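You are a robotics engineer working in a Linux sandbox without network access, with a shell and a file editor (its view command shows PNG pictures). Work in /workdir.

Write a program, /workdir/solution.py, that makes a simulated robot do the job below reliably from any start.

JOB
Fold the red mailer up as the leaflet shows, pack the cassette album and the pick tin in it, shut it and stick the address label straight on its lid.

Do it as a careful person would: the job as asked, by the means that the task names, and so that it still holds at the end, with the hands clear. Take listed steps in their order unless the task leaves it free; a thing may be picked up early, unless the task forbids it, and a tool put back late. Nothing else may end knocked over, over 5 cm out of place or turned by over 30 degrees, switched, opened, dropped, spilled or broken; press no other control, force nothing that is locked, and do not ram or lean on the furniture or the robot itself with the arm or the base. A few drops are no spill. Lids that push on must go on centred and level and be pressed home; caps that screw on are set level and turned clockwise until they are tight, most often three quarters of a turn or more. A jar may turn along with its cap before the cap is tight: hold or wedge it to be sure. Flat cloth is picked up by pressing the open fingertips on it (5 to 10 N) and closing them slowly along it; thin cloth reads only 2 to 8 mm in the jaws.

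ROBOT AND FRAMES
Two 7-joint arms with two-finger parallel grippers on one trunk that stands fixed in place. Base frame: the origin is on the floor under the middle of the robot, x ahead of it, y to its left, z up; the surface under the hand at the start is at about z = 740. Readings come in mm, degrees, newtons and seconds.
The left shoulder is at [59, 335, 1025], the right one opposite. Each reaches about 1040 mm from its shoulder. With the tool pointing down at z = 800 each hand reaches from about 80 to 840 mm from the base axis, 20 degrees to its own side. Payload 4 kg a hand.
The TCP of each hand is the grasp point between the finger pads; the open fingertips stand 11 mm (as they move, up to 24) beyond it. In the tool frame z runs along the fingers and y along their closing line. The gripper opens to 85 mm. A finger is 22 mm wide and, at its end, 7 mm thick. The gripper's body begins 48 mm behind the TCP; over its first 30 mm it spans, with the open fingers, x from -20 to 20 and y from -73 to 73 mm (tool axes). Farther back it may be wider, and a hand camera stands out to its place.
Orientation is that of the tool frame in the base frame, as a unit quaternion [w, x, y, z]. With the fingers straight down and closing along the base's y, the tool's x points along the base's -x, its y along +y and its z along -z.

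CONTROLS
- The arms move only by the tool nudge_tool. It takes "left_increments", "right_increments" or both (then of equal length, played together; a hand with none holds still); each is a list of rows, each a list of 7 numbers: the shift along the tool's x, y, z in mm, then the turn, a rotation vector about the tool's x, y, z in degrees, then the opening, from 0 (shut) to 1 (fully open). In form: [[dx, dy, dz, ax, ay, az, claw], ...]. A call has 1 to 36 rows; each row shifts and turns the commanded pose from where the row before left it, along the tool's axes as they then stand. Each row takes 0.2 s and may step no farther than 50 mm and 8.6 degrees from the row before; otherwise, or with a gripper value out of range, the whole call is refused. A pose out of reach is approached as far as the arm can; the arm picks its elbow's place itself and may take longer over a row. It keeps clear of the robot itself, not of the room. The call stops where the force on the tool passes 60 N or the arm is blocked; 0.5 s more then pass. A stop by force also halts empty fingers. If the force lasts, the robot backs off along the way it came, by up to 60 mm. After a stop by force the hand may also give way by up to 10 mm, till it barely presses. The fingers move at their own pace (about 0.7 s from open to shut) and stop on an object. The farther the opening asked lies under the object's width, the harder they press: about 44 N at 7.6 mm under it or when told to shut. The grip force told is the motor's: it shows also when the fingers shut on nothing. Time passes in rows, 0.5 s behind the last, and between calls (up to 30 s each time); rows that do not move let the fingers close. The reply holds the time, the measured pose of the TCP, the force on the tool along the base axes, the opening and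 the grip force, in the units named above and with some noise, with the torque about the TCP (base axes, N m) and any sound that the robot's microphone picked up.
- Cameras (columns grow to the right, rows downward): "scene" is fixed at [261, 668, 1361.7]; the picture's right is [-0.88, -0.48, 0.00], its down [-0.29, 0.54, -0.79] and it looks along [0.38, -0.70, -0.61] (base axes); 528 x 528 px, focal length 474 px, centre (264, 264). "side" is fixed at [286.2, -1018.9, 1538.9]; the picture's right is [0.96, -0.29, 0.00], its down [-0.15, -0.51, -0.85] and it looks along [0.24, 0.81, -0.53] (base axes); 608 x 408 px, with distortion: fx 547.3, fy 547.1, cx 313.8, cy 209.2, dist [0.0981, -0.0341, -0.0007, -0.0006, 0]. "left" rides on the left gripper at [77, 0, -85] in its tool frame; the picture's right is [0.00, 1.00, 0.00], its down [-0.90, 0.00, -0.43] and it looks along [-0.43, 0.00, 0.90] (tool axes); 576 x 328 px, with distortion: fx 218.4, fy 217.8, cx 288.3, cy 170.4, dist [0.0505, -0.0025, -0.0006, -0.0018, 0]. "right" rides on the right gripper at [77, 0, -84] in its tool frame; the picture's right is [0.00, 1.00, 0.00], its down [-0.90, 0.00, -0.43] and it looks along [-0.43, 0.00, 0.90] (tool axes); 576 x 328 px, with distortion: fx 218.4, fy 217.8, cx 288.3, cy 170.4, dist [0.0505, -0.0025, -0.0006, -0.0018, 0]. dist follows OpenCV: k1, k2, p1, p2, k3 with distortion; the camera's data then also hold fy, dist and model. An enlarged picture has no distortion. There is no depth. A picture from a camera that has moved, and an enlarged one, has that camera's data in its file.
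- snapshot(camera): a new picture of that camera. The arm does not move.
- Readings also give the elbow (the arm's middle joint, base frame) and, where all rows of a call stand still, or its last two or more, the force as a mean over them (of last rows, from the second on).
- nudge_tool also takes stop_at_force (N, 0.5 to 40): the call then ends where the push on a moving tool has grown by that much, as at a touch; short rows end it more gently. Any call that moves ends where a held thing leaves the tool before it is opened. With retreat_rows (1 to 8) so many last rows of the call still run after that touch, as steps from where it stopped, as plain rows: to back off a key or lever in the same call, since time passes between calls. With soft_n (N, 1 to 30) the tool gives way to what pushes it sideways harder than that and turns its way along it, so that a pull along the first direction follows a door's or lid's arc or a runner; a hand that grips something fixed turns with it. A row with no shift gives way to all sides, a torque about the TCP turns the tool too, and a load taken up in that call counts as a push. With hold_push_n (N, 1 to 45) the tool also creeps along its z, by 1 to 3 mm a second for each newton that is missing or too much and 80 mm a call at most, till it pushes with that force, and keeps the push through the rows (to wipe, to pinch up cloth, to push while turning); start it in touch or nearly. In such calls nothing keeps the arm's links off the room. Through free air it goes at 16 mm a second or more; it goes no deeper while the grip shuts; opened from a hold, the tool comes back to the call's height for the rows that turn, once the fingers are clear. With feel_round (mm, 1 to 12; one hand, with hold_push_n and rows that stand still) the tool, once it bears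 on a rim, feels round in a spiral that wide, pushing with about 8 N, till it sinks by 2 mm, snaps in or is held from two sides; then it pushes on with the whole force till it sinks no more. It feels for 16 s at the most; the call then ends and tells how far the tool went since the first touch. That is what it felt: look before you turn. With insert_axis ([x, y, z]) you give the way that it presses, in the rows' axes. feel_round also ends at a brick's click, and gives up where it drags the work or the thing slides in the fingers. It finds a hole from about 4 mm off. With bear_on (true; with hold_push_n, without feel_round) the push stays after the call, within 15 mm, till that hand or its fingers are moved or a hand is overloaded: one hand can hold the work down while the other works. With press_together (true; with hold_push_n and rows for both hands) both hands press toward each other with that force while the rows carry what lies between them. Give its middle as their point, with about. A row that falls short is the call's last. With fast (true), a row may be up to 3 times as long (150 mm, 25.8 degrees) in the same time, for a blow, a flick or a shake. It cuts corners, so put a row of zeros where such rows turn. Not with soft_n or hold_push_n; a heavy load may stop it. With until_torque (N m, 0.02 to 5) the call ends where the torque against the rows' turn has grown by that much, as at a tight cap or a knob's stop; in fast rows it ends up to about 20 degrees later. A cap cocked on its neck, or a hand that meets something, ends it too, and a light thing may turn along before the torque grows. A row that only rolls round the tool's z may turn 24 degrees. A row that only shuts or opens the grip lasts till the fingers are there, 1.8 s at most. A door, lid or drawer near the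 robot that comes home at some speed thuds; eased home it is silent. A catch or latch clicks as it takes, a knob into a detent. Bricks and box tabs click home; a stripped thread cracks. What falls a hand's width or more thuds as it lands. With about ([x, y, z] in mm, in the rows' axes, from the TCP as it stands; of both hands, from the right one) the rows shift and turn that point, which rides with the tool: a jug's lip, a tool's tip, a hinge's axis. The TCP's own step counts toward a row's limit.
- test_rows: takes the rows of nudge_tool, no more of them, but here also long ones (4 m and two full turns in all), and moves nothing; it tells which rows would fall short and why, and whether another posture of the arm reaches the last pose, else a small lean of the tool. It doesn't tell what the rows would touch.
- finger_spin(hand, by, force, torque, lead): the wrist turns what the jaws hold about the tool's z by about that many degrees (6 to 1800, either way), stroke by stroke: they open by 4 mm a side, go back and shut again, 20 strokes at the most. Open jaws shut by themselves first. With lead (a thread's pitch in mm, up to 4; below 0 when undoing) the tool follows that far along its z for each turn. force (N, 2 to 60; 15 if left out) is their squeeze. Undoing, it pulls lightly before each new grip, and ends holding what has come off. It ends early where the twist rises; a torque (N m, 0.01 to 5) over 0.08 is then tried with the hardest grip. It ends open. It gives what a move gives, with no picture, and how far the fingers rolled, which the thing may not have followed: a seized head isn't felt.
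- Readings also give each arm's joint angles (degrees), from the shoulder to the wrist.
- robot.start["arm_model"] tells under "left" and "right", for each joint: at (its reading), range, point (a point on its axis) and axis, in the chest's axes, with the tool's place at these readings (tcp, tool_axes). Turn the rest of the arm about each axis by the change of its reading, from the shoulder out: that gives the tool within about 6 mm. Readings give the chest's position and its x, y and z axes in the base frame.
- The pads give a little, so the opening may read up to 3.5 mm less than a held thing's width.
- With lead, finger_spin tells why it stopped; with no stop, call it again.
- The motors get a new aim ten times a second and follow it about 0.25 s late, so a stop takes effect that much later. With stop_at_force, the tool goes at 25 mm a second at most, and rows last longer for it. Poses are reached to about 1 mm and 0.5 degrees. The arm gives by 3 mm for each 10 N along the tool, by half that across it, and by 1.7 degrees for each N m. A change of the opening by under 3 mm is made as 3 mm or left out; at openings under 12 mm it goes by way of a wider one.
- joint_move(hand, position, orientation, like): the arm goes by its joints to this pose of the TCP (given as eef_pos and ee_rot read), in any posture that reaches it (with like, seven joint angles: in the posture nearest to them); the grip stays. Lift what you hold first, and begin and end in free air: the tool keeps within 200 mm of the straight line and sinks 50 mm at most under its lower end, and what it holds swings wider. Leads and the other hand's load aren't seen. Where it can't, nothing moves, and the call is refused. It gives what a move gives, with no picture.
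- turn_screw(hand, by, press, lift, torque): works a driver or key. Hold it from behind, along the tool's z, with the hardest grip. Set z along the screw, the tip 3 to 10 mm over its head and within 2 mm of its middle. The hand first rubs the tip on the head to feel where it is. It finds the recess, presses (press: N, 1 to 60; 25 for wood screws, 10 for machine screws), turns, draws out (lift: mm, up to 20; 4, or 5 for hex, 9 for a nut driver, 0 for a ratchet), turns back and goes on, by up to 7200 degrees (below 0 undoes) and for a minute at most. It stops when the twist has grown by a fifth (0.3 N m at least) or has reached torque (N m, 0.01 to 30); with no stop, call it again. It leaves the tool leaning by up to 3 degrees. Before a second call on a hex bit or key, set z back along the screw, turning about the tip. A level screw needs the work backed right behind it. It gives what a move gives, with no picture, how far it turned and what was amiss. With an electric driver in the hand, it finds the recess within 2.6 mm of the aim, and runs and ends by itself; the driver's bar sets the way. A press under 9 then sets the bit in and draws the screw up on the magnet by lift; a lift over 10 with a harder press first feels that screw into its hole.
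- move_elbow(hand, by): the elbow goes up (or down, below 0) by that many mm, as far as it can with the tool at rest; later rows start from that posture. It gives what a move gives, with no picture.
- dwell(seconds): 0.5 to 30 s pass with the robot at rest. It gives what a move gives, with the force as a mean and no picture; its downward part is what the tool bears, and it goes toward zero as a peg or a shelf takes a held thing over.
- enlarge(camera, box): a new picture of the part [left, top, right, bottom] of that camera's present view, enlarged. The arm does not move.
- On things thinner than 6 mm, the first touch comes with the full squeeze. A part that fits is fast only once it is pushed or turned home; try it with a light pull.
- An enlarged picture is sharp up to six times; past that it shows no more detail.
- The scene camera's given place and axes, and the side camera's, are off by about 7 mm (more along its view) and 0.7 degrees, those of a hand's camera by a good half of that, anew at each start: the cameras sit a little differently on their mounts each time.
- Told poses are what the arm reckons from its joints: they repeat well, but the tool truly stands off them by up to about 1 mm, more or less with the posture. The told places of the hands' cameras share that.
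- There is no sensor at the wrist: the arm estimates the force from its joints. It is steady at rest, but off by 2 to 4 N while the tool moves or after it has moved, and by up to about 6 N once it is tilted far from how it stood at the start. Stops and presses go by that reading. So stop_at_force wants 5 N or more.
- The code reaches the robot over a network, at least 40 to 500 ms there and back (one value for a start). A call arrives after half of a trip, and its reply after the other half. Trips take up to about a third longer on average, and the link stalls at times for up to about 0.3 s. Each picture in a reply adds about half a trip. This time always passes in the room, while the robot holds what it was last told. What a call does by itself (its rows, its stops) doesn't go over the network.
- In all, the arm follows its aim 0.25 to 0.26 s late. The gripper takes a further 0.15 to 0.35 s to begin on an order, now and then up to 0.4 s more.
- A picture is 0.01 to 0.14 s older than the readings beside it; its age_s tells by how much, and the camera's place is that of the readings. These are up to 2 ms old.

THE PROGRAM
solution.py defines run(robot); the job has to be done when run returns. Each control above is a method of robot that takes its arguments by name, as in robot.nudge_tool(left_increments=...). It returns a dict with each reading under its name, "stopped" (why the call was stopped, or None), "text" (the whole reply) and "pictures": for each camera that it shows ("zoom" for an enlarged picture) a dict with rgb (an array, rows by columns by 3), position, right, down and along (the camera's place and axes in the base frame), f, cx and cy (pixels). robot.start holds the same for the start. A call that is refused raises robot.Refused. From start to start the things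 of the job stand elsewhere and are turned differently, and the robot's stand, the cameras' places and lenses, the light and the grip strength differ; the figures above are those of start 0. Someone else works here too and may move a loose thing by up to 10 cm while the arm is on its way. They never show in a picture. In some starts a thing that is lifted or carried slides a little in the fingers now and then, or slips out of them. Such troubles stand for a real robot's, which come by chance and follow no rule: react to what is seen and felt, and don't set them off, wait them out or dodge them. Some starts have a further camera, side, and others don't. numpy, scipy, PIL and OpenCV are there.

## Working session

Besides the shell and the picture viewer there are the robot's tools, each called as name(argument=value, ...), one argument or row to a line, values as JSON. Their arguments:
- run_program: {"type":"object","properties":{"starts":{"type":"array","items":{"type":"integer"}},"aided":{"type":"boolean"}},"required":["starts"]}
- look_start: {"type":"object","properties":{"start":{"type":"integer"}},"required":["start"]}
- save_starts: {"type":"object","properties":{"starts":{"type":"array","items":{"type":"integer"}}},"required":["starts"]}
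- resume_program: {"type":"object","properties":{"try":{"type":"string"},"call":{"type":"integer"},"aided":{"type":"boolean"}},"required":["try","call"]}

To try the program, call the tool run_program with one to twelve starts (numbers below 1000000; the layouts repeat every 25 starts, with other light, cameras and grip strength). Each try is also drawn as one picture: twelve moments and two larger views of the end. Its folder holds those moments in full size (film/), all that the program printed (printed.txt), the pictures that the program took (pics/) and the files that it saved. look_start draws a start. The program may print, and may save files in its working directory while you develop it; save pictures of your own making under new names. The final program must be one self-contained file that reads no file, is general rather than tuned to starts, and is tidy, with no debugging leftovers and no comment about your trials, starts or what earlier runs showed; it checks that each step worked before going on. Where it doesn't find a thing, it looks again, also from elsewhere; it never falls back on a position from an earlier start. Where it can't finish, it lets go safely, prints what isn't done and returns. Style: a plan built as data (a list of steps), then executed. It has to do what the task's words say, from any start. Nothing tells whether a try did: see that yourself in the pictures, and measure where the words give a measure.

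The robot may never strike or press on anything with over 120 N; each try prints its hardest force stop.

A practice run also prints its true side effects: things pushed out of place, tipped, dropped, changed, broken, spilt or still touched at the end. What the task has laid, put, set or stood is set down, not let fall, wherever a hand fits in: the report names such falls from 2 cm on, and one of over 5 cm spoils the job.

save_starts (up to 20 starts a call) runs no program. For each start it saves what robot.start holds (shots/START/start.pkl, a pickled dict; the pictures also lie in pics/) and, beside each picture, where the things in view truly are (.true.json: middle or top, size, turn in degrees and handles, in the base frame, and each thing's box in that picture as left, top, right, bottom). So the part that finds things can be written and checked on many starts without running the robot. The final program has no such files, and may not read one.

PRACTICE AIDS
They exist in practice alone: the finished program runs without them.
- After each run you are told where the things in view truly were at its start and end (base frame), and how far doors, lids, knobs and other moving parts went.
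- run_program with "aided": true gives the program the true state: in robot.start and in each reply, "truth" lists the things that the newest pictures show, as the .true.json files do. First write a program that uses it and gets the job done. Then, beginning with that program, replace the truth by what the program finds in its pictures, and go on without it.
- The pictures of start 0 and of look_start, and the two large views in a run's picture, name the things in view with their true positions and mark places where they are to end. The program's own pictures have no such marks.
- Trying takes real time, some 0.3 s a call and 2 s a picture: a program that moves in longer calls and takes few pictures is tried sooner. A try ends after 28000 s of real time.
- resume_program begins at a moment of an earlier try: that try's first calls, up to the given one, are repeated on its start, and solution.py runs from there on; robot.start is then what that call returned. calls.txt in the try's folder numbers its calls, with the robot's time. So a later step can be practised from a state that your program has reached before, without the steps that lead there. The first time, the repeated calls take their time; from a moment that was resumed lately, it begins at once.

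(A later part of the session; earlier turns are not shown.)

View /workdir/start0/pics/000_scene.png

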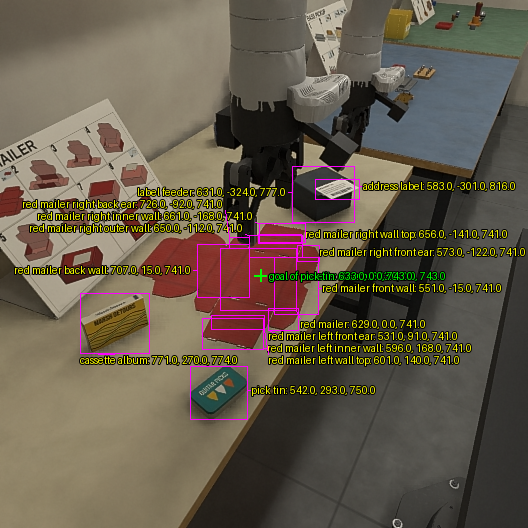

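View /workdir/view/leaf.png

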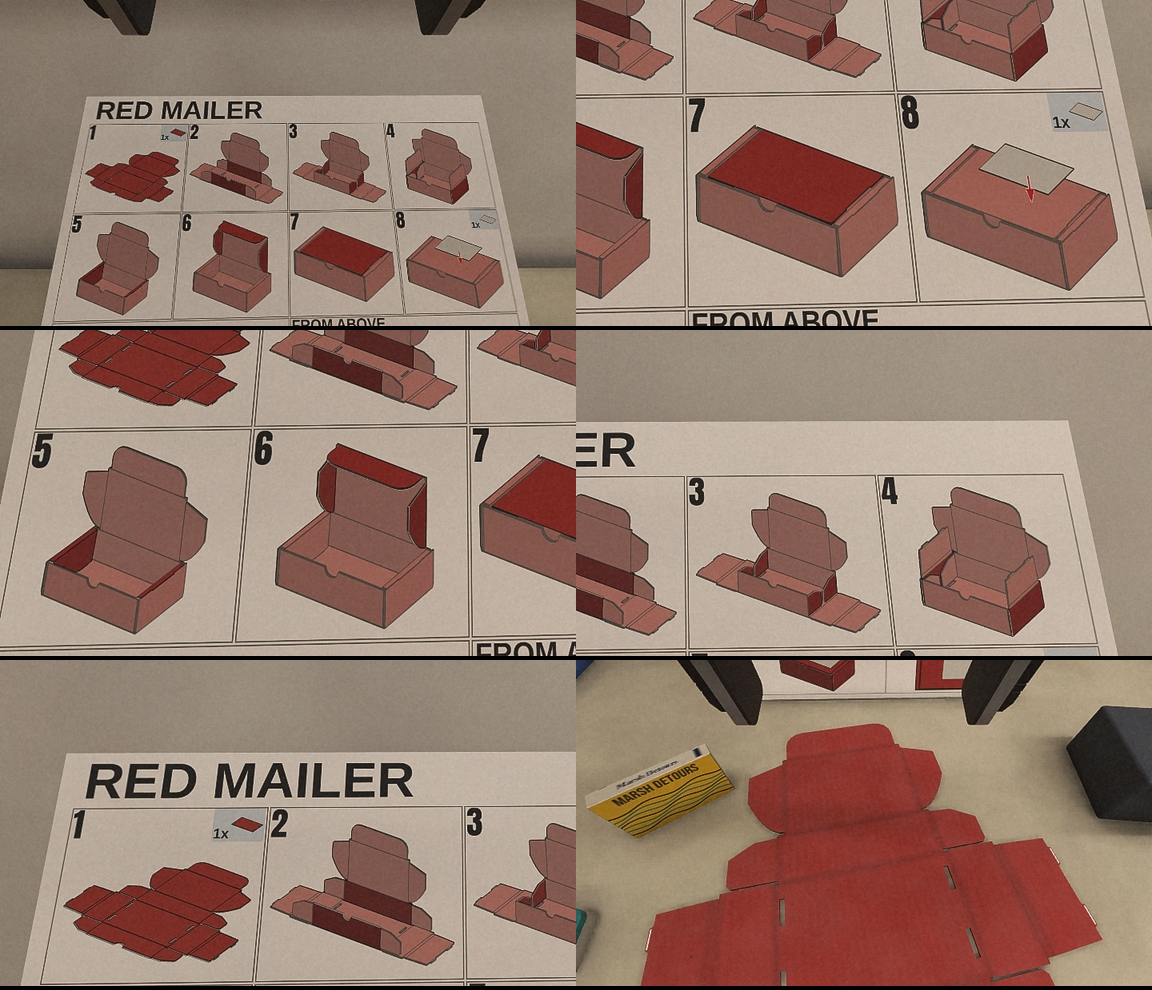

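```bash
cd /workdir; for r in 030 033 034 035 039 040; do echo "## $r"; cat runs/${r}_*/solution.py; cut -c1-190 runs/${r}_*/printed.txt; done; echo; cut -c1-190 runs/032_*/printed.txt;  cut -c1-190 runs/037_*/printed.txt
```

```text
## 030
import sys;sys.path[:0]=['/workdir','/workdir/tools']
from ex import *
def run(robot):
    g=Job(robot);cams(22);g.note(robot.snapshot(camera='left'));g.look()
    h='right';u=-8
    g.go('left',[[5,25,40],[0,70,110]],hand('left',35))
    clamp(g,du=-4)
    RR=hand('right',0,25)
    wall=lambda a:poke(RR,'FW',(-54-35,-30),FW=a)
    g.go(h,[([-100,-90,110],RR,0),([-100,-40,90],RR),wall(55)])
    g.go(h,[wall(a) for a in(70,80,90,94)],mm=5)
    g.go(h,[wall(55),([-100,-40,90],RR),([-80,-180,110],hand(h,20),40)]);g.st('fw',h)
    u0=484-g.c[0]-20
    A=[roll(h,a,.92*a,u0+(u-u0)*np.clip((a-15)/40,0,1),38,40,15*(1-np.clip((a-15)/40,0,1))) for a in range(0,66,5)]
    B=[roll(h,o,rd,u,out,gp,r=30) for o,rd,out,gp in((72,80,38,42),(80,85,38,42),(87,90,38,42),(89,100,35,None))]
    C=[roll(h,o,rd,u,out,gp,r=34) for o,rd,out,gp in((78,92,38,None),(84,95,38,None),(87,105,32,None),(88,120,24,None),(88,135,16,None),(89,150,9,None),(89,165,3,None),(90,172,0,None))]
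    p,R,gp=A[0]
    pre=[(p+[-10,-45,110],R,gp),(p+[-10,-45,-5],R,gp),(p+[0,0,-5],R,gp)]
    begin(g,h,pre+A+B+C)
    g.go(h,pre)
    g.go(h,A,mm=8);g.st('65',h)
    for i in (slice(0,2),slice(2,3),slice(3,4)):
        g.go(h,B[i],mm=5,deg=3);g.st('B%d'%(i.stop-1),h)
    for i in (slice(0,1),slice(1,4),slice(4,6),slice(6,8)):
        g.go(h,C[i],mm=5,deg=3);g.st('C%d'%(i.stop-1),h)
    R=hand(h)
    g.go(h,[([u,-84,10],R,14)],mm=3);g.st('deep',h);txt(g)
    g.go(h,[([u,-85.2,10],R,5)]*4);g.st('pinch',h);txt(g)
    g.note(robot.snapshot(camera='left'))
    g.go(h,[([u,-85.2,12],R,30)]*4);g.st('open',h)
    g.go(h,[([u,-85.2,100],R,30)]);g.st('out',h)
   posture left 28 [-49, 86, -71, 89, 16, 46, 90] [-49, 86, -71, 89, 16, 47, 90]
224 clamp box[504, 0, 742] 1 0 | BW=90 LLW=4 RBE=76 RFE=78 RLW=1 | l[49.2 71.9 17.2] F[-0.4  2.5 20.5] e11  
232 fw box[505, 0, 742] 1 0 | BW=90 FW=84 LLW=4 RFE=78 | r[ -80.2 -180.2  110. ] F[-0.8 -0.6  1. ] e0  
   posture right 23 [-65, 75, -84, 120, 60, 43, 123] [-65, 74, -83, 120, 58, 42, 125]
244 65 box[507, 6, 746] 0 3 | BW=92 LBE=2 LLW=4 LOW=2 RBE=88 RFE=84 RIW=9 RLW=1 ROW=62 RWT=11 | r[  -8.3 -115.7   70.6] F[ -3.8 -12.5   5.1] e5  
247 B1 box[507, 6, 742] 0 0 | BW=90 LBE=1 LLW=4 LOW=1 RBE=90 RFE=90 RIW=7 RLW=1 ROW=90 RWT=13 | r[ -8.8 -83.   53.8] F[-0.6 -4.4  2.4] e1  
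249 B2 box[507, 6, 741] 0 0 | BW=90 LBE=1 LLW=4 LOW=1 RBE=90 RFE=90 RIW=10 RLW=1 ROW=90 RWT=31 | r[ -8.1 -73.5  50.2] F[-1.6 -5.7  7.1] e2  
250 B3 box[507, 6, 741] 0 0 | BW=90 LBE=1 LLW=4 LOW=1 RBE=90 RFE=90 RIW=9 RLW=1 ROW=90 RWT=43 | r[ -7.9 -72.1  45.3] F[-0.3 -1.7  8.7] e4  
252 C0 box[507, 6, 742] 0 0 | BW=90 LBE=2 LLW=4 LOW=1 RBE=90 RFE=90 RIW=5 RLW=1 ROW=90 RWT=31 | r[ -7.7 -80.7  50.8] F[-1.7 -2.6  1. ] e1  
255 C3 box[507, 6, 741] 0 0 | BW=90 LBE=2 LLW=4 LOW=1 RBE=89 RFE=89 RIW=6 RLW=1 ROW=88 RWT=62 | r[ -8.1 -71.3  37.2] F[0.2 0.3 7.1] e4  
257 C5 box[507, 6, 741] 0 0 | BW=90 LBE=2 LLW=4 LOW=1 RBE=89 RFE=89 RIW=11 RLW=1 ROW=88 RWT=73 | r[ -7.7 -75.5  28.7] F[0.7 1.1 6.8] e5  
258 C7 box[507, 6, 741] 0 0 | BW=90 LBE=2 LLW=4 LOW=1 RBE=89 RFE=89 RIW=15 RLW=1 ROW=87 RWT=81 | r[ -7.8 -80.1  26.5] F[-2.   1.   9.7] e7  
260 deep box[507, 4, 741] 0 0 | BW=90 LBE=1 LLW=4 LOW=1 RBE=89 RFE=89 RIW=26 RLW=1 ROW=86 RWT=86 | r[ -7.5 -80.3  16.5] F[1.1 3.5 7.4] e6  
    35.3 3.5 []
262 pinch box[507, 4, 741] 0 0 | BW=90 LBE=1 LLW=4 LOW=1 RBE=89 RFE=89 RIW=25 RLW=1 ROW=86 RWT=87 | r[ -7.6 -80.8  16. ] F[1.4 4.2 6.9] e6  
    35.3 2.9 []
264 open box[507, 4, 741] 0 0 | BW=90 LBE=1 LLW=4 LOW=1 RBE=89 RFE=89 RIW=22 RLW=1 ROW=86 RWT=88 | r[ -7.5 -83.3  17.1] F[-0.4  2.   5.3] e4  
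266 out box[507, 4, 742] 0 0 | BW=90 LBE=1 LLW=4 LOW=1 RFE=86 RIW=11 RLW=1 ROW=51 RWT=49 | r[ -8.2 -84.7 100.4] F[ 0.4 -0.7 -0.1] e1  
## 033
import sys;sys.path[:0]=['/workdir','/workdir/tools']
from ex import *
def run(robot):
    g=Job(robot);cams(22);g.note(robot.snapshot(camera='left'));g.look()
    h='right';u=-10
    p0,R0=g.pose('left');p0=p0-[0,0,7]
    def tilt(a):
        Q=g.M@rot(Y,90-a)@g.M.T;e=g.c+g.M@[54,0,-5.5];return (e+Q@(p0-e),Q@R0,0)
    g.move(left=[tilt(80)],mm=3,deg=2);g.st('tilt','left')
    u0=484-g.c[0]-20
    A=[roll(h,a,.92*a,u0+(u-u0)*np.clip((a-15)/40,0,1),38,40,15*(1-np.clip((a-15)/40,0,1))) for a in range(0,66,5)]
    B=[roll(h,o,rd,u,out,gp,r=34) for o,rd,out,gp in((72,70,38,44),(80,80,38,44),(87,90,38,44))]
    C=[roll(h,o,rd,u,out,gp,r=34) for o,rd,out,gp in((88,105,32,None),(88,120,24,None),(88,135,16,None),(89,150,9,None),(89,165,3,None),(90,172,0,None))]
    p,R,gp=A[0]
    pre=[(p+[-10,-45,110],R,gp),(p+[-10,-45,-5],R,gp),(p+[0,0,-5],R,gp)]
    begin(g,h,pre+A+B+C)
    g.go(h,pre)
    g.go(h,A[:7],mm=8);g.st('30',h);g.go(h,A[7:],mm=8);g.st('65',h)
    g.move(left=[tilt(86)],mm=3,deg=2)
    for i in (slice(0,2),slice(2,3)):
        g.go(h,B[i],mm=5,deg=3);g.st('B%d'%(i.stop-1),h)
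    for i in (slice(0,2),slice(2,4),slice(4,6)):
        g.go(h,C[i],mm=5,deg=3);g.st('C%d'%(i.stop-1),h)
    R=hand(h)
    g.go(h,[([u,-84,10],R,14)],mm=3);g.st('deep',h);txt(g)
    g.go(h,[([u,-85.2,10],R,5)]*4);g.st('pinch',h);txt(g)
    g.note(robot.snapshot(camera='left'))
    g.go(h,[([u,-85.2,12],R,30)]*4);g.st('open',h)
    g.go(h,[([u,-85.2,100],R,30)]);g.st('out',h)
286 tilt box[505, -1, 742] 1 0 | BW=80 FW=84 LLW=4 RFE=93 | l[56.2 71.2 11.6] F[-0.9  1.6 25.5] e3  
   posture right 23 [-65, 73, -82, 120, 57, 41, 126] [-65, 73, -81, 120, 56, 41, 126]
295 30 box[506, -1, 745] 1 3 | BW=83 LLW=4 LOW=1 RFE=93 RIW=8 ROW=33 RWT=9 | r[ -32.2 -180.8   36.7] F[ 0.2 -1.   0.7] e1  
299 65 box[506, -1, 742] 1 1 | BW=81 LLW=4 LOW=1 RBE=96 RFE=93 RIW=6 ROW=84 RWT=6 | r[ -10.2 -111.7   68.5] F[-2.  -1.8  2. ] e1  
302 B1 box[506, 0, 742] 1 0 | BW=86 LLW=4 LOW=1 RBE=98 RFE=95 RIW=12 ROW=91 RWT=41 | r[ -9.8 -81.1  57.1] F[-0.4 -4.4  3.6] e1  
304 B2 box[506, 0, 742] 1 0 | BW=86 LLW=4 LOW=1 RBE=98 RFE=95 RIW=11 ROW=91 RWT=68 | r[-10.2 -71.3  47.3] F[-0.8 -4.5  5.5] e1  
306 C1 box[506, 0, 742] 1 0 | BW=86 LLW=4 LOW=1 RBE=96 RFE=92 RIW=18 ROW=90 RWT=91 | r[-10.  -72.4  34. ] F[-2.1 -0.1  4.1] e1  
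309 C3 box[506, -1, 741] 1 0 | BW=86 LLW=4 LOW=1 RBE=90 RFE=89 RIW=49 ROW=88 RWT=97 | r[ -9.3 -77.8  24.7] F[2.  2.2 2.6] e1  
311 C5 box[506, -1, 741] 1 0 | BW=86 LLW=4 LOW=1 RBE=89 RFE=89 RIW=62 ROW=89 RWT=97 | r[ -9.7 -80.7  22.6] F[1.2 1.9 6. ] e4  
312 deep box[506, -1, 741] 1 0 | BW=86 LLW=4 LOW=1 RBE=89 RFE=89 RIW=63 ROW=89 RWT=97 | r[ -9.6 -80.7  22.5] F[-3.1  0.  22.9] e13  
    19.9 14.7 []
314 pinch box[506, -1, 741] 1 0 | BW=86 LLW=4 LOW=1 RBE=89 RFE=89 RIW=64 ROW=89 RWT=96 | r[ -9.6 -80.8  22.4] F[-3.6  2.1 21.8] e13  
    19.9 26.1 []
316 open box[506, -1, 741] 1 0 | BW=86 FW=86 LLW=4 LOW=1 RBE=89 RFE=89 RIW=64 ROW=89 RWT=96 | r[ -9.6 -82.9  14.1] F[0.9 5.6 6. ] e3  
318 out box[506, -1, 742] 1 0 | BW=86 LLW=4 LOW=1 RFE=88 RIW=36 ROW=51 RWT=56 | r[-10.1 -85.7  99.7] F[ 0.1  0.7 -2.6] e1  
## 034
import sys;sys.path[:0]=['/workdir','/workdir/tools']
from ex import *
def run(robot):
    g=Job(robot);cams(22);g.note(robot.snapshot(camera='left'));g.look()
    h='right';u=-10
    R=hand(h);g.st('start',h);txt(g)
    W=lambda gap,z,o=90:([u,-(o-gap/2),z],R,gap)
    g.go(h,[W(30,20),W(33,12),W(33,6)],mm=3,deg=3);g.st('low',h);txt(g)
    for gp in (28,24,20,16,13,10):
        g.go(h,[W(gp,6)]*3);g.st('g%d'%gp,h);txt(g)
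    g.note(robot.snapshot(camera='left'))
    g.go(h,[W(10,3.5)]*2);g.st('down',h);txt(g)
    g.go(h,[W(14,4)]*3);g.st('open',h);txt(g)
    g.go(h,[W(24,5,93)]*3);g.st('open',h);txt(g)
    g.go(h,[W(24,100,93)]);g.st('out',h)
309 start box[506, -1, 741] 1 0 | BW=86 LLW=4 LOW=1 RBE=90 RFE=89 RIW=49 ROW=88 RWT=97 | r[-10.2 -77.7  24.7] F[2.  2.2 2.6] e0  
    26.5 0.9 []
312 low box[506, -1, 742] 1 0 | BW=86 FW=86 LLW=4 LOW=1 RBE=90 RFE=90 RIW=55 ROW=89 RWT=97 | r[-10.6 -73.3   4.7] F[ 1.1 -0.4  1.5] e1  
    33.6 1.8 []
314 g28 box[506, 0, 742] 1 0 | BW=86 FW=86 LLW=4 LOW=1 RBE=89 RFE=89 RIW=62 ROW=89 RWT=97 | r[-11.1 -76.1   4.1] F[ 0.8 -2.3 -0.6] e2  
    27.5 2.1 []
316 g24 box[506, 0, 742] 1 0 | BW=86 FW=86 LLW=4 LOW=1 RBE=89 RFE=89 RIW=63 ROW=89 RWT=96 | r[-10.6 -76.7   4.8] F[ 0.6  1.3 -0.4] e2  
    26.9 6.6 []
317 g20 box[506, 0, 742] 1 0 | BW=86 FW=84 LLW=4 LOW=1 RBE=89 RFE=89 RIW=82 ROW=89 RWT=84 | r[-10.9 -79.3   5.1] F[ 0.6  1.  -0.5] e1  
    22.1 4.6 []
319 g16 box[506, -1, 742] 1 0 | BW=86 FW=84 LLW=4 LOW=1 RBE=89 RFE=89 RIW=95 ROW=89 RWT=76 | r[-10.6 -81.5   5.2] F[-0.3  1.   0. ] e1  
    17.6 5.7 []
321 g13 box[506, -1, 741] 1 0 | BW=86 FW=84 LLW=4 LOW=1 RBE=89 RFE=89 RIW=103 ROW=89 RWT=71 | r[-10.9 -82.8   5.3] F[1.4 0.7 2.5] e1  
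    14.5 3.4 []
323 g10 box[506, -1, 741] 1 0 | BW=86 FW=84 LLW=4 LOW=1 RBE=90 RFE=90 RIW=108 ROW=90 RWT=70 | r[-11.  -84.4   5.4] F[1.5 1.2 2.2] e1  
    11.1 2.5 []
325 down box[506, -1, 741] 1 0 | BW=86 FW=84 LLW=4 LOW=1 RBE=90 RFE=90 RIW=108 ROW=90 RWT=70 | r[-11.1 -84.4   4.4] F[1.3 0.9 4.2] e1  
    11.1 3.3 []
326 open box[506, -1, 742] 1 0 | BW=86 FW=84 LLW=4 LOW=1 RBE=90 RFE=90 RIW=108 ROW=90 RWT=70 | r[-11.5 -82.6   2.5] F[-0.8 -2.  -0.5] e2  
    14.5 0.6 []
328 open box[506, -1, 742] 1 0 | BW=86 FW=84 LLW=4 LOW=1 RBE=90 RFE=90 RIW=108 ROW=90 RWT=70 | r[-10.7 -79.9   3.9] F[-0.5 -0.2 -0.3] e2  
    24.4 0.1 []
329 out box[506, -1, 742] 1 0 | BW=86 LLW=4 LOW=1 RFE=90 RIW=108 ROW=90 RWT=70 | r[ -9.9 -80.3  99.3] F[-1.3  0.4 -0.1] e1  
## 035
import sys;sys.path[:0]=['/workdir','/workdir/tools']
from ex import *
def run(robot):
    g=Job(robot);cams(22);g.note(robot.snapshot(camera='left'));g.look()
    h='right';u=-5
    R=hand(h);g.st('start',h);txt(g)
    g.go(h,[([u,-82,70],R,0)]*3,mm=10);g.st('above',h)
    for z in (56,54,52,50,48,46):
        g.go(h,[([u,-82,z],R,0)]*3,mm=3);g.st('z%d'%z,h);txt(g)
    g.go(h,[([u,-82,100],R,0)]);g.st('out',h)
    g.note(robot.snapshot(camera='left'))
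    g.note(robot.snapshot(camera='right'))
329 start box[506, -1, 742] 1 0 | BW=86 LLW=4 LOW=1 RFE=90 RIW=108 ROW=90 RWT=70 | r[-10.1 -80.4  99.3] F[-1.3  0.4 -0.1] e0  
    24.4 0.1 []
332 above box[506, -1, 742] 1 0 | BW=86 LLW=4 LOW=1 RBE=90 RFE=90 RIW=108 ROW=90 RWT=70 | r[ -5.3 -81.4  69.8] F[ 0.1 -0.5 -0.4] e1  
334 z56 box[506, -1, 742] 1 0 | BW=86 LLW=4 LOW=1 RBE=90 RFE=90 RIW=108 ROW=90 RWT=70 | r[ -5.7 -81.7  55.7] F[0.6 0.1 0.4] e1  
    0.0 18.8 []
335 z54 box[506, -1, 741] 1 0 | BW=86 LLW=4 LOW=1 RBE=90 RFE=90 RIW=108 ROW=90 RWT=70 | r[ -5.5 -81.6  55.4] F[ 0.6 -0.1  2.7] e2  
    0.0 18.7 []
337 z52 box[506, -1, 741] 1 0 | BW=86 LLW=4 LOW=1 RBE=90 RFE=90 RIW=108 ROW=90 RWT=70 | r[ -5.5 -81.4  55.2] F[-0.4 -1.1  6.9] e3  
    0.0 18.4 []
338 z50 box[506, -1, 741] 1 0 | BW=86 LLW=4 LOW=1 RBE=90 RFE=90 RIW=108 ROW=90 RWT=70 | r[ -5.4 -81.7  55.2] F[-0.8 -1.5  8.9] e5  
    0.0 18.8 []
340 z48 box[506, -1, 741] 1 0 | BW=86 LLW=4 LOW=1 RBE=90 RFE=90 RIW=108 ROW=90 RWT=70 | r[ -5.4 -81.6  55.1] F[-1.7 -2.2 12.7] e7  
    0.0 18.6 []
341 z46 box[506, -1, 741] 1 0 | BW=86 LLW=4 LOW=1 RBE=90 RFE=90 RIW=108 ROW=90 RWT=70 | r[ -5.4 -81.5  55. ] F[-2.5 -2.8 16.4] e9  
    0.0 18.5 []
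343 out box[506, -1, 742] 1 0 | BW=86 LLW=4 LOW=1 RFE=89 RIW=108 ROW=90 RWT=70 | r[ -5.5 -81.7  98.9] F[ 0.   1.1 -0.7] e1  
## 039
import sys;sys.path[:0]=['/workdir','/workdir/tools']
from ex import *
def run(robot):
    g=Job(robot);cams(22);g.note(robot.snapshot(camera='scene'));g.look()
    pack(g,'cassette album',69,3)
    g.note(robot.snapshot(camera='scene'))
    pack(g,'pick tin',53,20)
    g.go('left',[([-20,250,200],hand('left',0,0,90),40)])
    g.zoom('scene',g.c+[0,0,40],170);g.zoom('side',g.c+[0,0,40],170)
    cassette album [713.0, 175.0, 748.0] -100.0 90 [109.0, 17.0, 69.0]
   posture left 27 [12, 59, -4, 38, 3, 84, -95]
    68.9 25.3 []
    cassette album [565.0, -1.0, 824.0] -90.0 90 [109.0, 17.0, 69.0]
512 over box[560, -15, 741] -1 0 | BW=84 FW=85 L=-30 LBE=89 LFE=89 LIW=86 LLW=6 LOW=89 LWT=93 RIW=88 RWT=91 | l[-0.1 -0.6 79.1] F[-0.6  0.2  1.2] e1  
    cassette album [566.0, -2.0, 759.0] -90.0 91 [109.0, 17.0, 69.0]
516 in box[561, -16, 743] -1 2 | BW=84 FW=85 LBE=89 LFE=89 LIW=86 LOW=89 LWT=93 RBE=89 RIW=88 ROW=89 RWT=91 | l[ 1.8 -1.2 13.4] F[-2.5  2.1 12.9] e8  
    cassette album [567.0, -2.0, 751.0] -90.0 90 [109.0, 17.0, 69.0]
520 out box[568, -16, 741] -2 0 | BW=84 FW=85 L=-31 LBE=89 LFE=89 LIW=86 LLW=6 LOW=89 LWT=93 RWT=91 | l[ -9.7  -0.5 137.2] F[-0.8 -0.6  1.3] e1  
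    pick tin [746.0, 333.0, 750.0] -102.0 0 [83.0, 53.0, 20.0]
   posture left 27 [2, 62, 10, 30, -9, 88, -75]
    52.7 25.0 []
    pick tin [656.0, 211.0, 750.0] -90.0 0 [83.0, 53.0, 20.0]
540 over box[568, -16, 741] -2 0 | BW=84 FW=85 L=-31 LBE=89 LFE=89 LIW=86 LLW=6 LOW=89 LWT=93 RIW=88 RWT=91 | l[-0.1  0.2 78.7] F[0.6 1.4 2.8] e0  
    pick tin [656.0, 211.0, 750.0] -90.0 0 [83.0, 53.0, 20.0]
544 in box[568, -16, 741] -2 0 | BW=84 FW=85 LBE=89 LFE=89 LIW=86 LOW=89 LWT=93 RFE=89 RIW=88 ROW=89 RWT=91 | l[-0.1  0.  22.2] F[-0.2  1.7  1.6] e1  
    pick tin [656.0, 211.0, 750.0] -90.0 0 [83.0, 53.0, 20.0]
548 out box[568, -16, 741] -2 0 | BW=84 FW=85 L=-31 LBE=89 LFE=89 LIW=86 LLW=6 LOW=89 LWT=93 RWT=91 | l[-10.1   0.2 155. ] F[-0.3  0.  -0.4] e1  
## 040
import sys;sys.path[:0]=['/workdir','/workdir/tools']
from ex import *
def run(robot):
    g=Job(robot);cams(22);g.note(robot.snapshot(camera='scene'));g.look()
    pack(g,'pick tin',53,20)
    g.go('left',[([-20,250,200],hand('left',0,0,90),40)]);g.note(robot.snapshot(camera='scene'));g.look()
    tophold(g,'right');wing(g,'left');topoff(g,'right')
    g.note(robot.snapshot(camera='scene'));g.look()
    tophold(g,'left',0);wing(g,'right');topoff(g,'left')
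    g.zoom('scene',g.c+[0,0,80],170);g.zoom('side',g.c+[0,0,80],170);g.st('end')
    pick tin [519.0, -149.0, 750.0] -99.0 0 [83.0, 53.0, 20.0]
Traceback (most recent call last):
  File "solution.py", line 5, in run
    pack(g,'pick tin',53,20)
    ~~~~^^^^^^^^^^^^^^^^^^^^
  File "/workdir/ex.py", line 153, in pack
    beginw(g,h,[(hi(p,900),R0),(p,R0),(hi(q,840),R1),(q,R1)])
    ~~~~~~^^^^^^^^^^^^^^^^^^^^^^^^^^^^^^^^^^^^^^^^^^^^^^^^^^^
  File "/workdir/ex.py", line 143, in beginw
    g.jump(h,*ps[0][:2],like=[float(v) for v in q]);print('   posture',h,round(sc),q.round().astype(int).tolist())
    ~~~~~~^^^^^^^^^^^^^^^^^^^^^^^^^^^^^^^^^^^^^^^^^
  File "/workdir/lib.py", line 44, in jump
    s.note(s.robot.joint_move(hand=h,position=[float(v) for v in p],orientation=quat(R),**kw))
           ~~~~~~~~~~~~~~~~~~^^^^^^^^^^^^^^^^^^^^^^^^^^^^^^^^^^^^^^^^^^^^^^^^^^^^^^^^^^^^^^^^
Refused: it found no way there; nothing moved

24 drag box[502, -1, 741] 0 0 |  |  
26 drag box[498, 0, 742] 0 0 |  |  
   posture right 20 [16, 52, -72, 120, 83, 74, 50] [17, 50, -70, 120, 82, 71, 50]
46 top box[504, -1, 741] 2 0 | FW=142 LFE=-14 RFE=-14 | l[18.7 18.6  3.9] F[ 1.4  2.7 18.8] e11 r[-25.5 -16.6  22.2] F[-10.3  -3.8  12.3] e7  
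74 off box[504, -2, 741] 2 0 | FW=87 LFE=-12 RFE=-12 |  
   posture left 24 [-17, 57, -2, 93, 101, -81, -81] [-18, 58, -3, 93, 102, -80, -81]
96 rock box[494, -1, 754] 1 41 | BW=-1 FW=87 LFE=-12 RFE=-12 | r[-32.4  -0.1  -6.3] F[-0.1 -2.1  4.4] e1  
101 fork box[494, -1, 753] 1 39 | BW=-2 FW=87 LFE=-12 LLW=15 RFE=-12 | l[126.7  91.4 120.7] F[0.8 1.1 1.4] e1  
    3.1 8.5 []
108 pin box[499, 0, 741] 1 0 | BW=39 FW=86 L=9 LFE=-12 LLW=15 RFE=-12 ROW=1 | l[132.4  91.9  86.9] F[ 2.3  2.5 -0.9] e0 r[12.3  0.6  7.4] F[-4.6 -5.6 20.5] e11  
116 110 box[499, 0, 741] 1 0 | BW=106 FW=86 L=-2 LFE=-12 ROW=1 | l[ 24.   92.  113.8] F[ 5.7 -0.2  1.8] e1 r[15.4 -0.1  7.4] F[-4.4 -5.4 20.4] e11  
125 140 box[489, -3, 742] -2 0 | BW=132 FW=86 LFE=-12 LLW=-5 | l[-28.7  90.8  87.3] F[1.2 2.3 8.9] e4  
130 top box[478, -4, 741] -1 0 | BW=137 FW=86 L=5 LBE=-3 LFE=-12 LLW=4 RBE=-3 | l[-43.5  91.2  63.8] F[2.3 0.7 3.2] e1 r[ 20.7 -10.3  19.9] F[0.7 1.  5.2] e2  
170 off box[373, -58, 1] 184 0 |  |  
348 hold box[506, -1, 741] 1 0 | BW=86 LLW=4 LOW=1 RBE=90 RFE=90 RIW=88 ROW=90 RWT=92 | r[ -9.1 -85.3  24.6] F[-1.7 -1.9  6.2] e4  
    9.7 25.5 []
354 unclamp box[506, 2, 742] 1 0 | BW=86 FW=85 LLW=4 RBE=89 RFE=89 RIW=88 ROW=90 RWT=92 | l[ 53.4 182.3  82.1] F[ 3.   1.8 -0.4] e10  
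354 x box[506, 2, 742] 1 0 | BW=86 FW=85 LLW=4 RBE=89 RFE=89 RIW=88 ROW=90 RWT=92 |  
   posture left 19 [-50, 70, -80, 125, 59, 34, 121] [-50, 70, -80, 125, 58, 34, 122]
364 ear box[507, 1, 742] 1 0 | FW=85 LFE=161 RBE=89 RFE=89 RIW=88 ROW=90 RWT=92 | l[-33.3  58.6  19.5] F[2.1 1.6 1.6] e0  
383 ear box[507, 1, 742] 1 0 | BW=86 LBE=157 LFE=95 LLW=4 RBE=89 RFE=89 RIW=88 ROW=90 RWT=92 | l[32.5 58.6 19.7] F[-1.   2.2  1.9] e1  
397 off box[507, 1, 742] 1 0 | BW=86 FW=85 LLW=5 RBE=89 RFE=89 RIW=88 ROW=90 RWT=92 | l[ 19.8 169.6  80.6] F[0.6 1.8 0.9] e1  
   posture left 20 [-66, 73, -82, 123, 60, 39, 121] [-66, 72, -81, 123, 60, 38, 121]
406 30 box[508, 0, 744] 1 1 | BW=86 FW=85 LIW=8 LOW=32 LWT=9 RBE=90 RFE=90 RIW=88 ROW=90 RWT=92 | l[-32.9 180.6  37.4] F[-0.6  3.6 -1. ] e0  
409 65 box[508, 1, 742] 1 0 | LBE=93 LFE=95 LIW=6 LLW=5 LOW=84 LWT=7 RBE=89 RFE=89 RIW=88 ROW=90 RWT=92 | l[-10.3 111.1  68.3] F[0.5 2.9 2.4] e0  
412 B box[507, 0, 742] 1 0 | LBE=96 LFE=95 LIW=11 LLW=5 LOW=91 LWT=67 RBE=89 RFE=89 RIW=88 ROW=90 RWT=92 | l[-10.5  70.3  48. ] F[1.7 4.9 3.5] e1  
415 C box[507, 0, 742] 1 0 | LBE=90 LFE=90 LIW=52 LOW=88 LWT=95 RBE=89 RFE=89 RIW=88 ROW=90 RWT=92 | l[-10.4  76.2  24.6] F[ 0.6 -1.2  5.6] e1  
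418 D box[507, 0, 742] 1 0 | FW=85 LBE=89 LFE=89 LIW=58 LOW=88 LWT=95 RBE=89 RFE=89 RIW=88 ROW=90 RWT=92 | l[-10.5  73.    5.4] F[1.1 0.5 4.1] e1  
421 pinch box[507, 1, 742] 1 0 | LBE=90 LFE=89 LIW=102 LOW=90 LWT=79 RBE=89 RFE=89 RIW=88 ROW=90 RWT=92 | l[-10.3  84.1   5.3] F[-1.4 -2.6  0.6] e1  
    9.2 14.8 []
423 out box[507, 1, 741] 1 0 | LBE=89 LFE=89 LIW=100 LLW=5 LOW=90 LWT=79 RBE=89 RFE=89 RIW=88 ROW=90 RWT=92 | l[-10.6  81.6  69. ] F[-0.2 -0.1  1.8] e1  
426 press box[507, 1, 741] 1 0 | LBE=90 LFE=90 LIW=87 LLW=5 LOW=90 LWT=94 RBE=89 RFE=89 RIW=88 ROW=90 RWT=92 | l[-9.9 79.5 52.3] F[-5.8  2.6 27.1] e13  ['heard: click, click']
428 done box[507, 1, 742] 1 0 | LFE=89 LIW=86 LLW=5 LOW=89 LWT=93 RBE=89 RFE=89 RIW=88 ROW=90 RWT=92 | l[-10.3  82.2  99.6] F[-0.1  0.6  1. ] e1  
```

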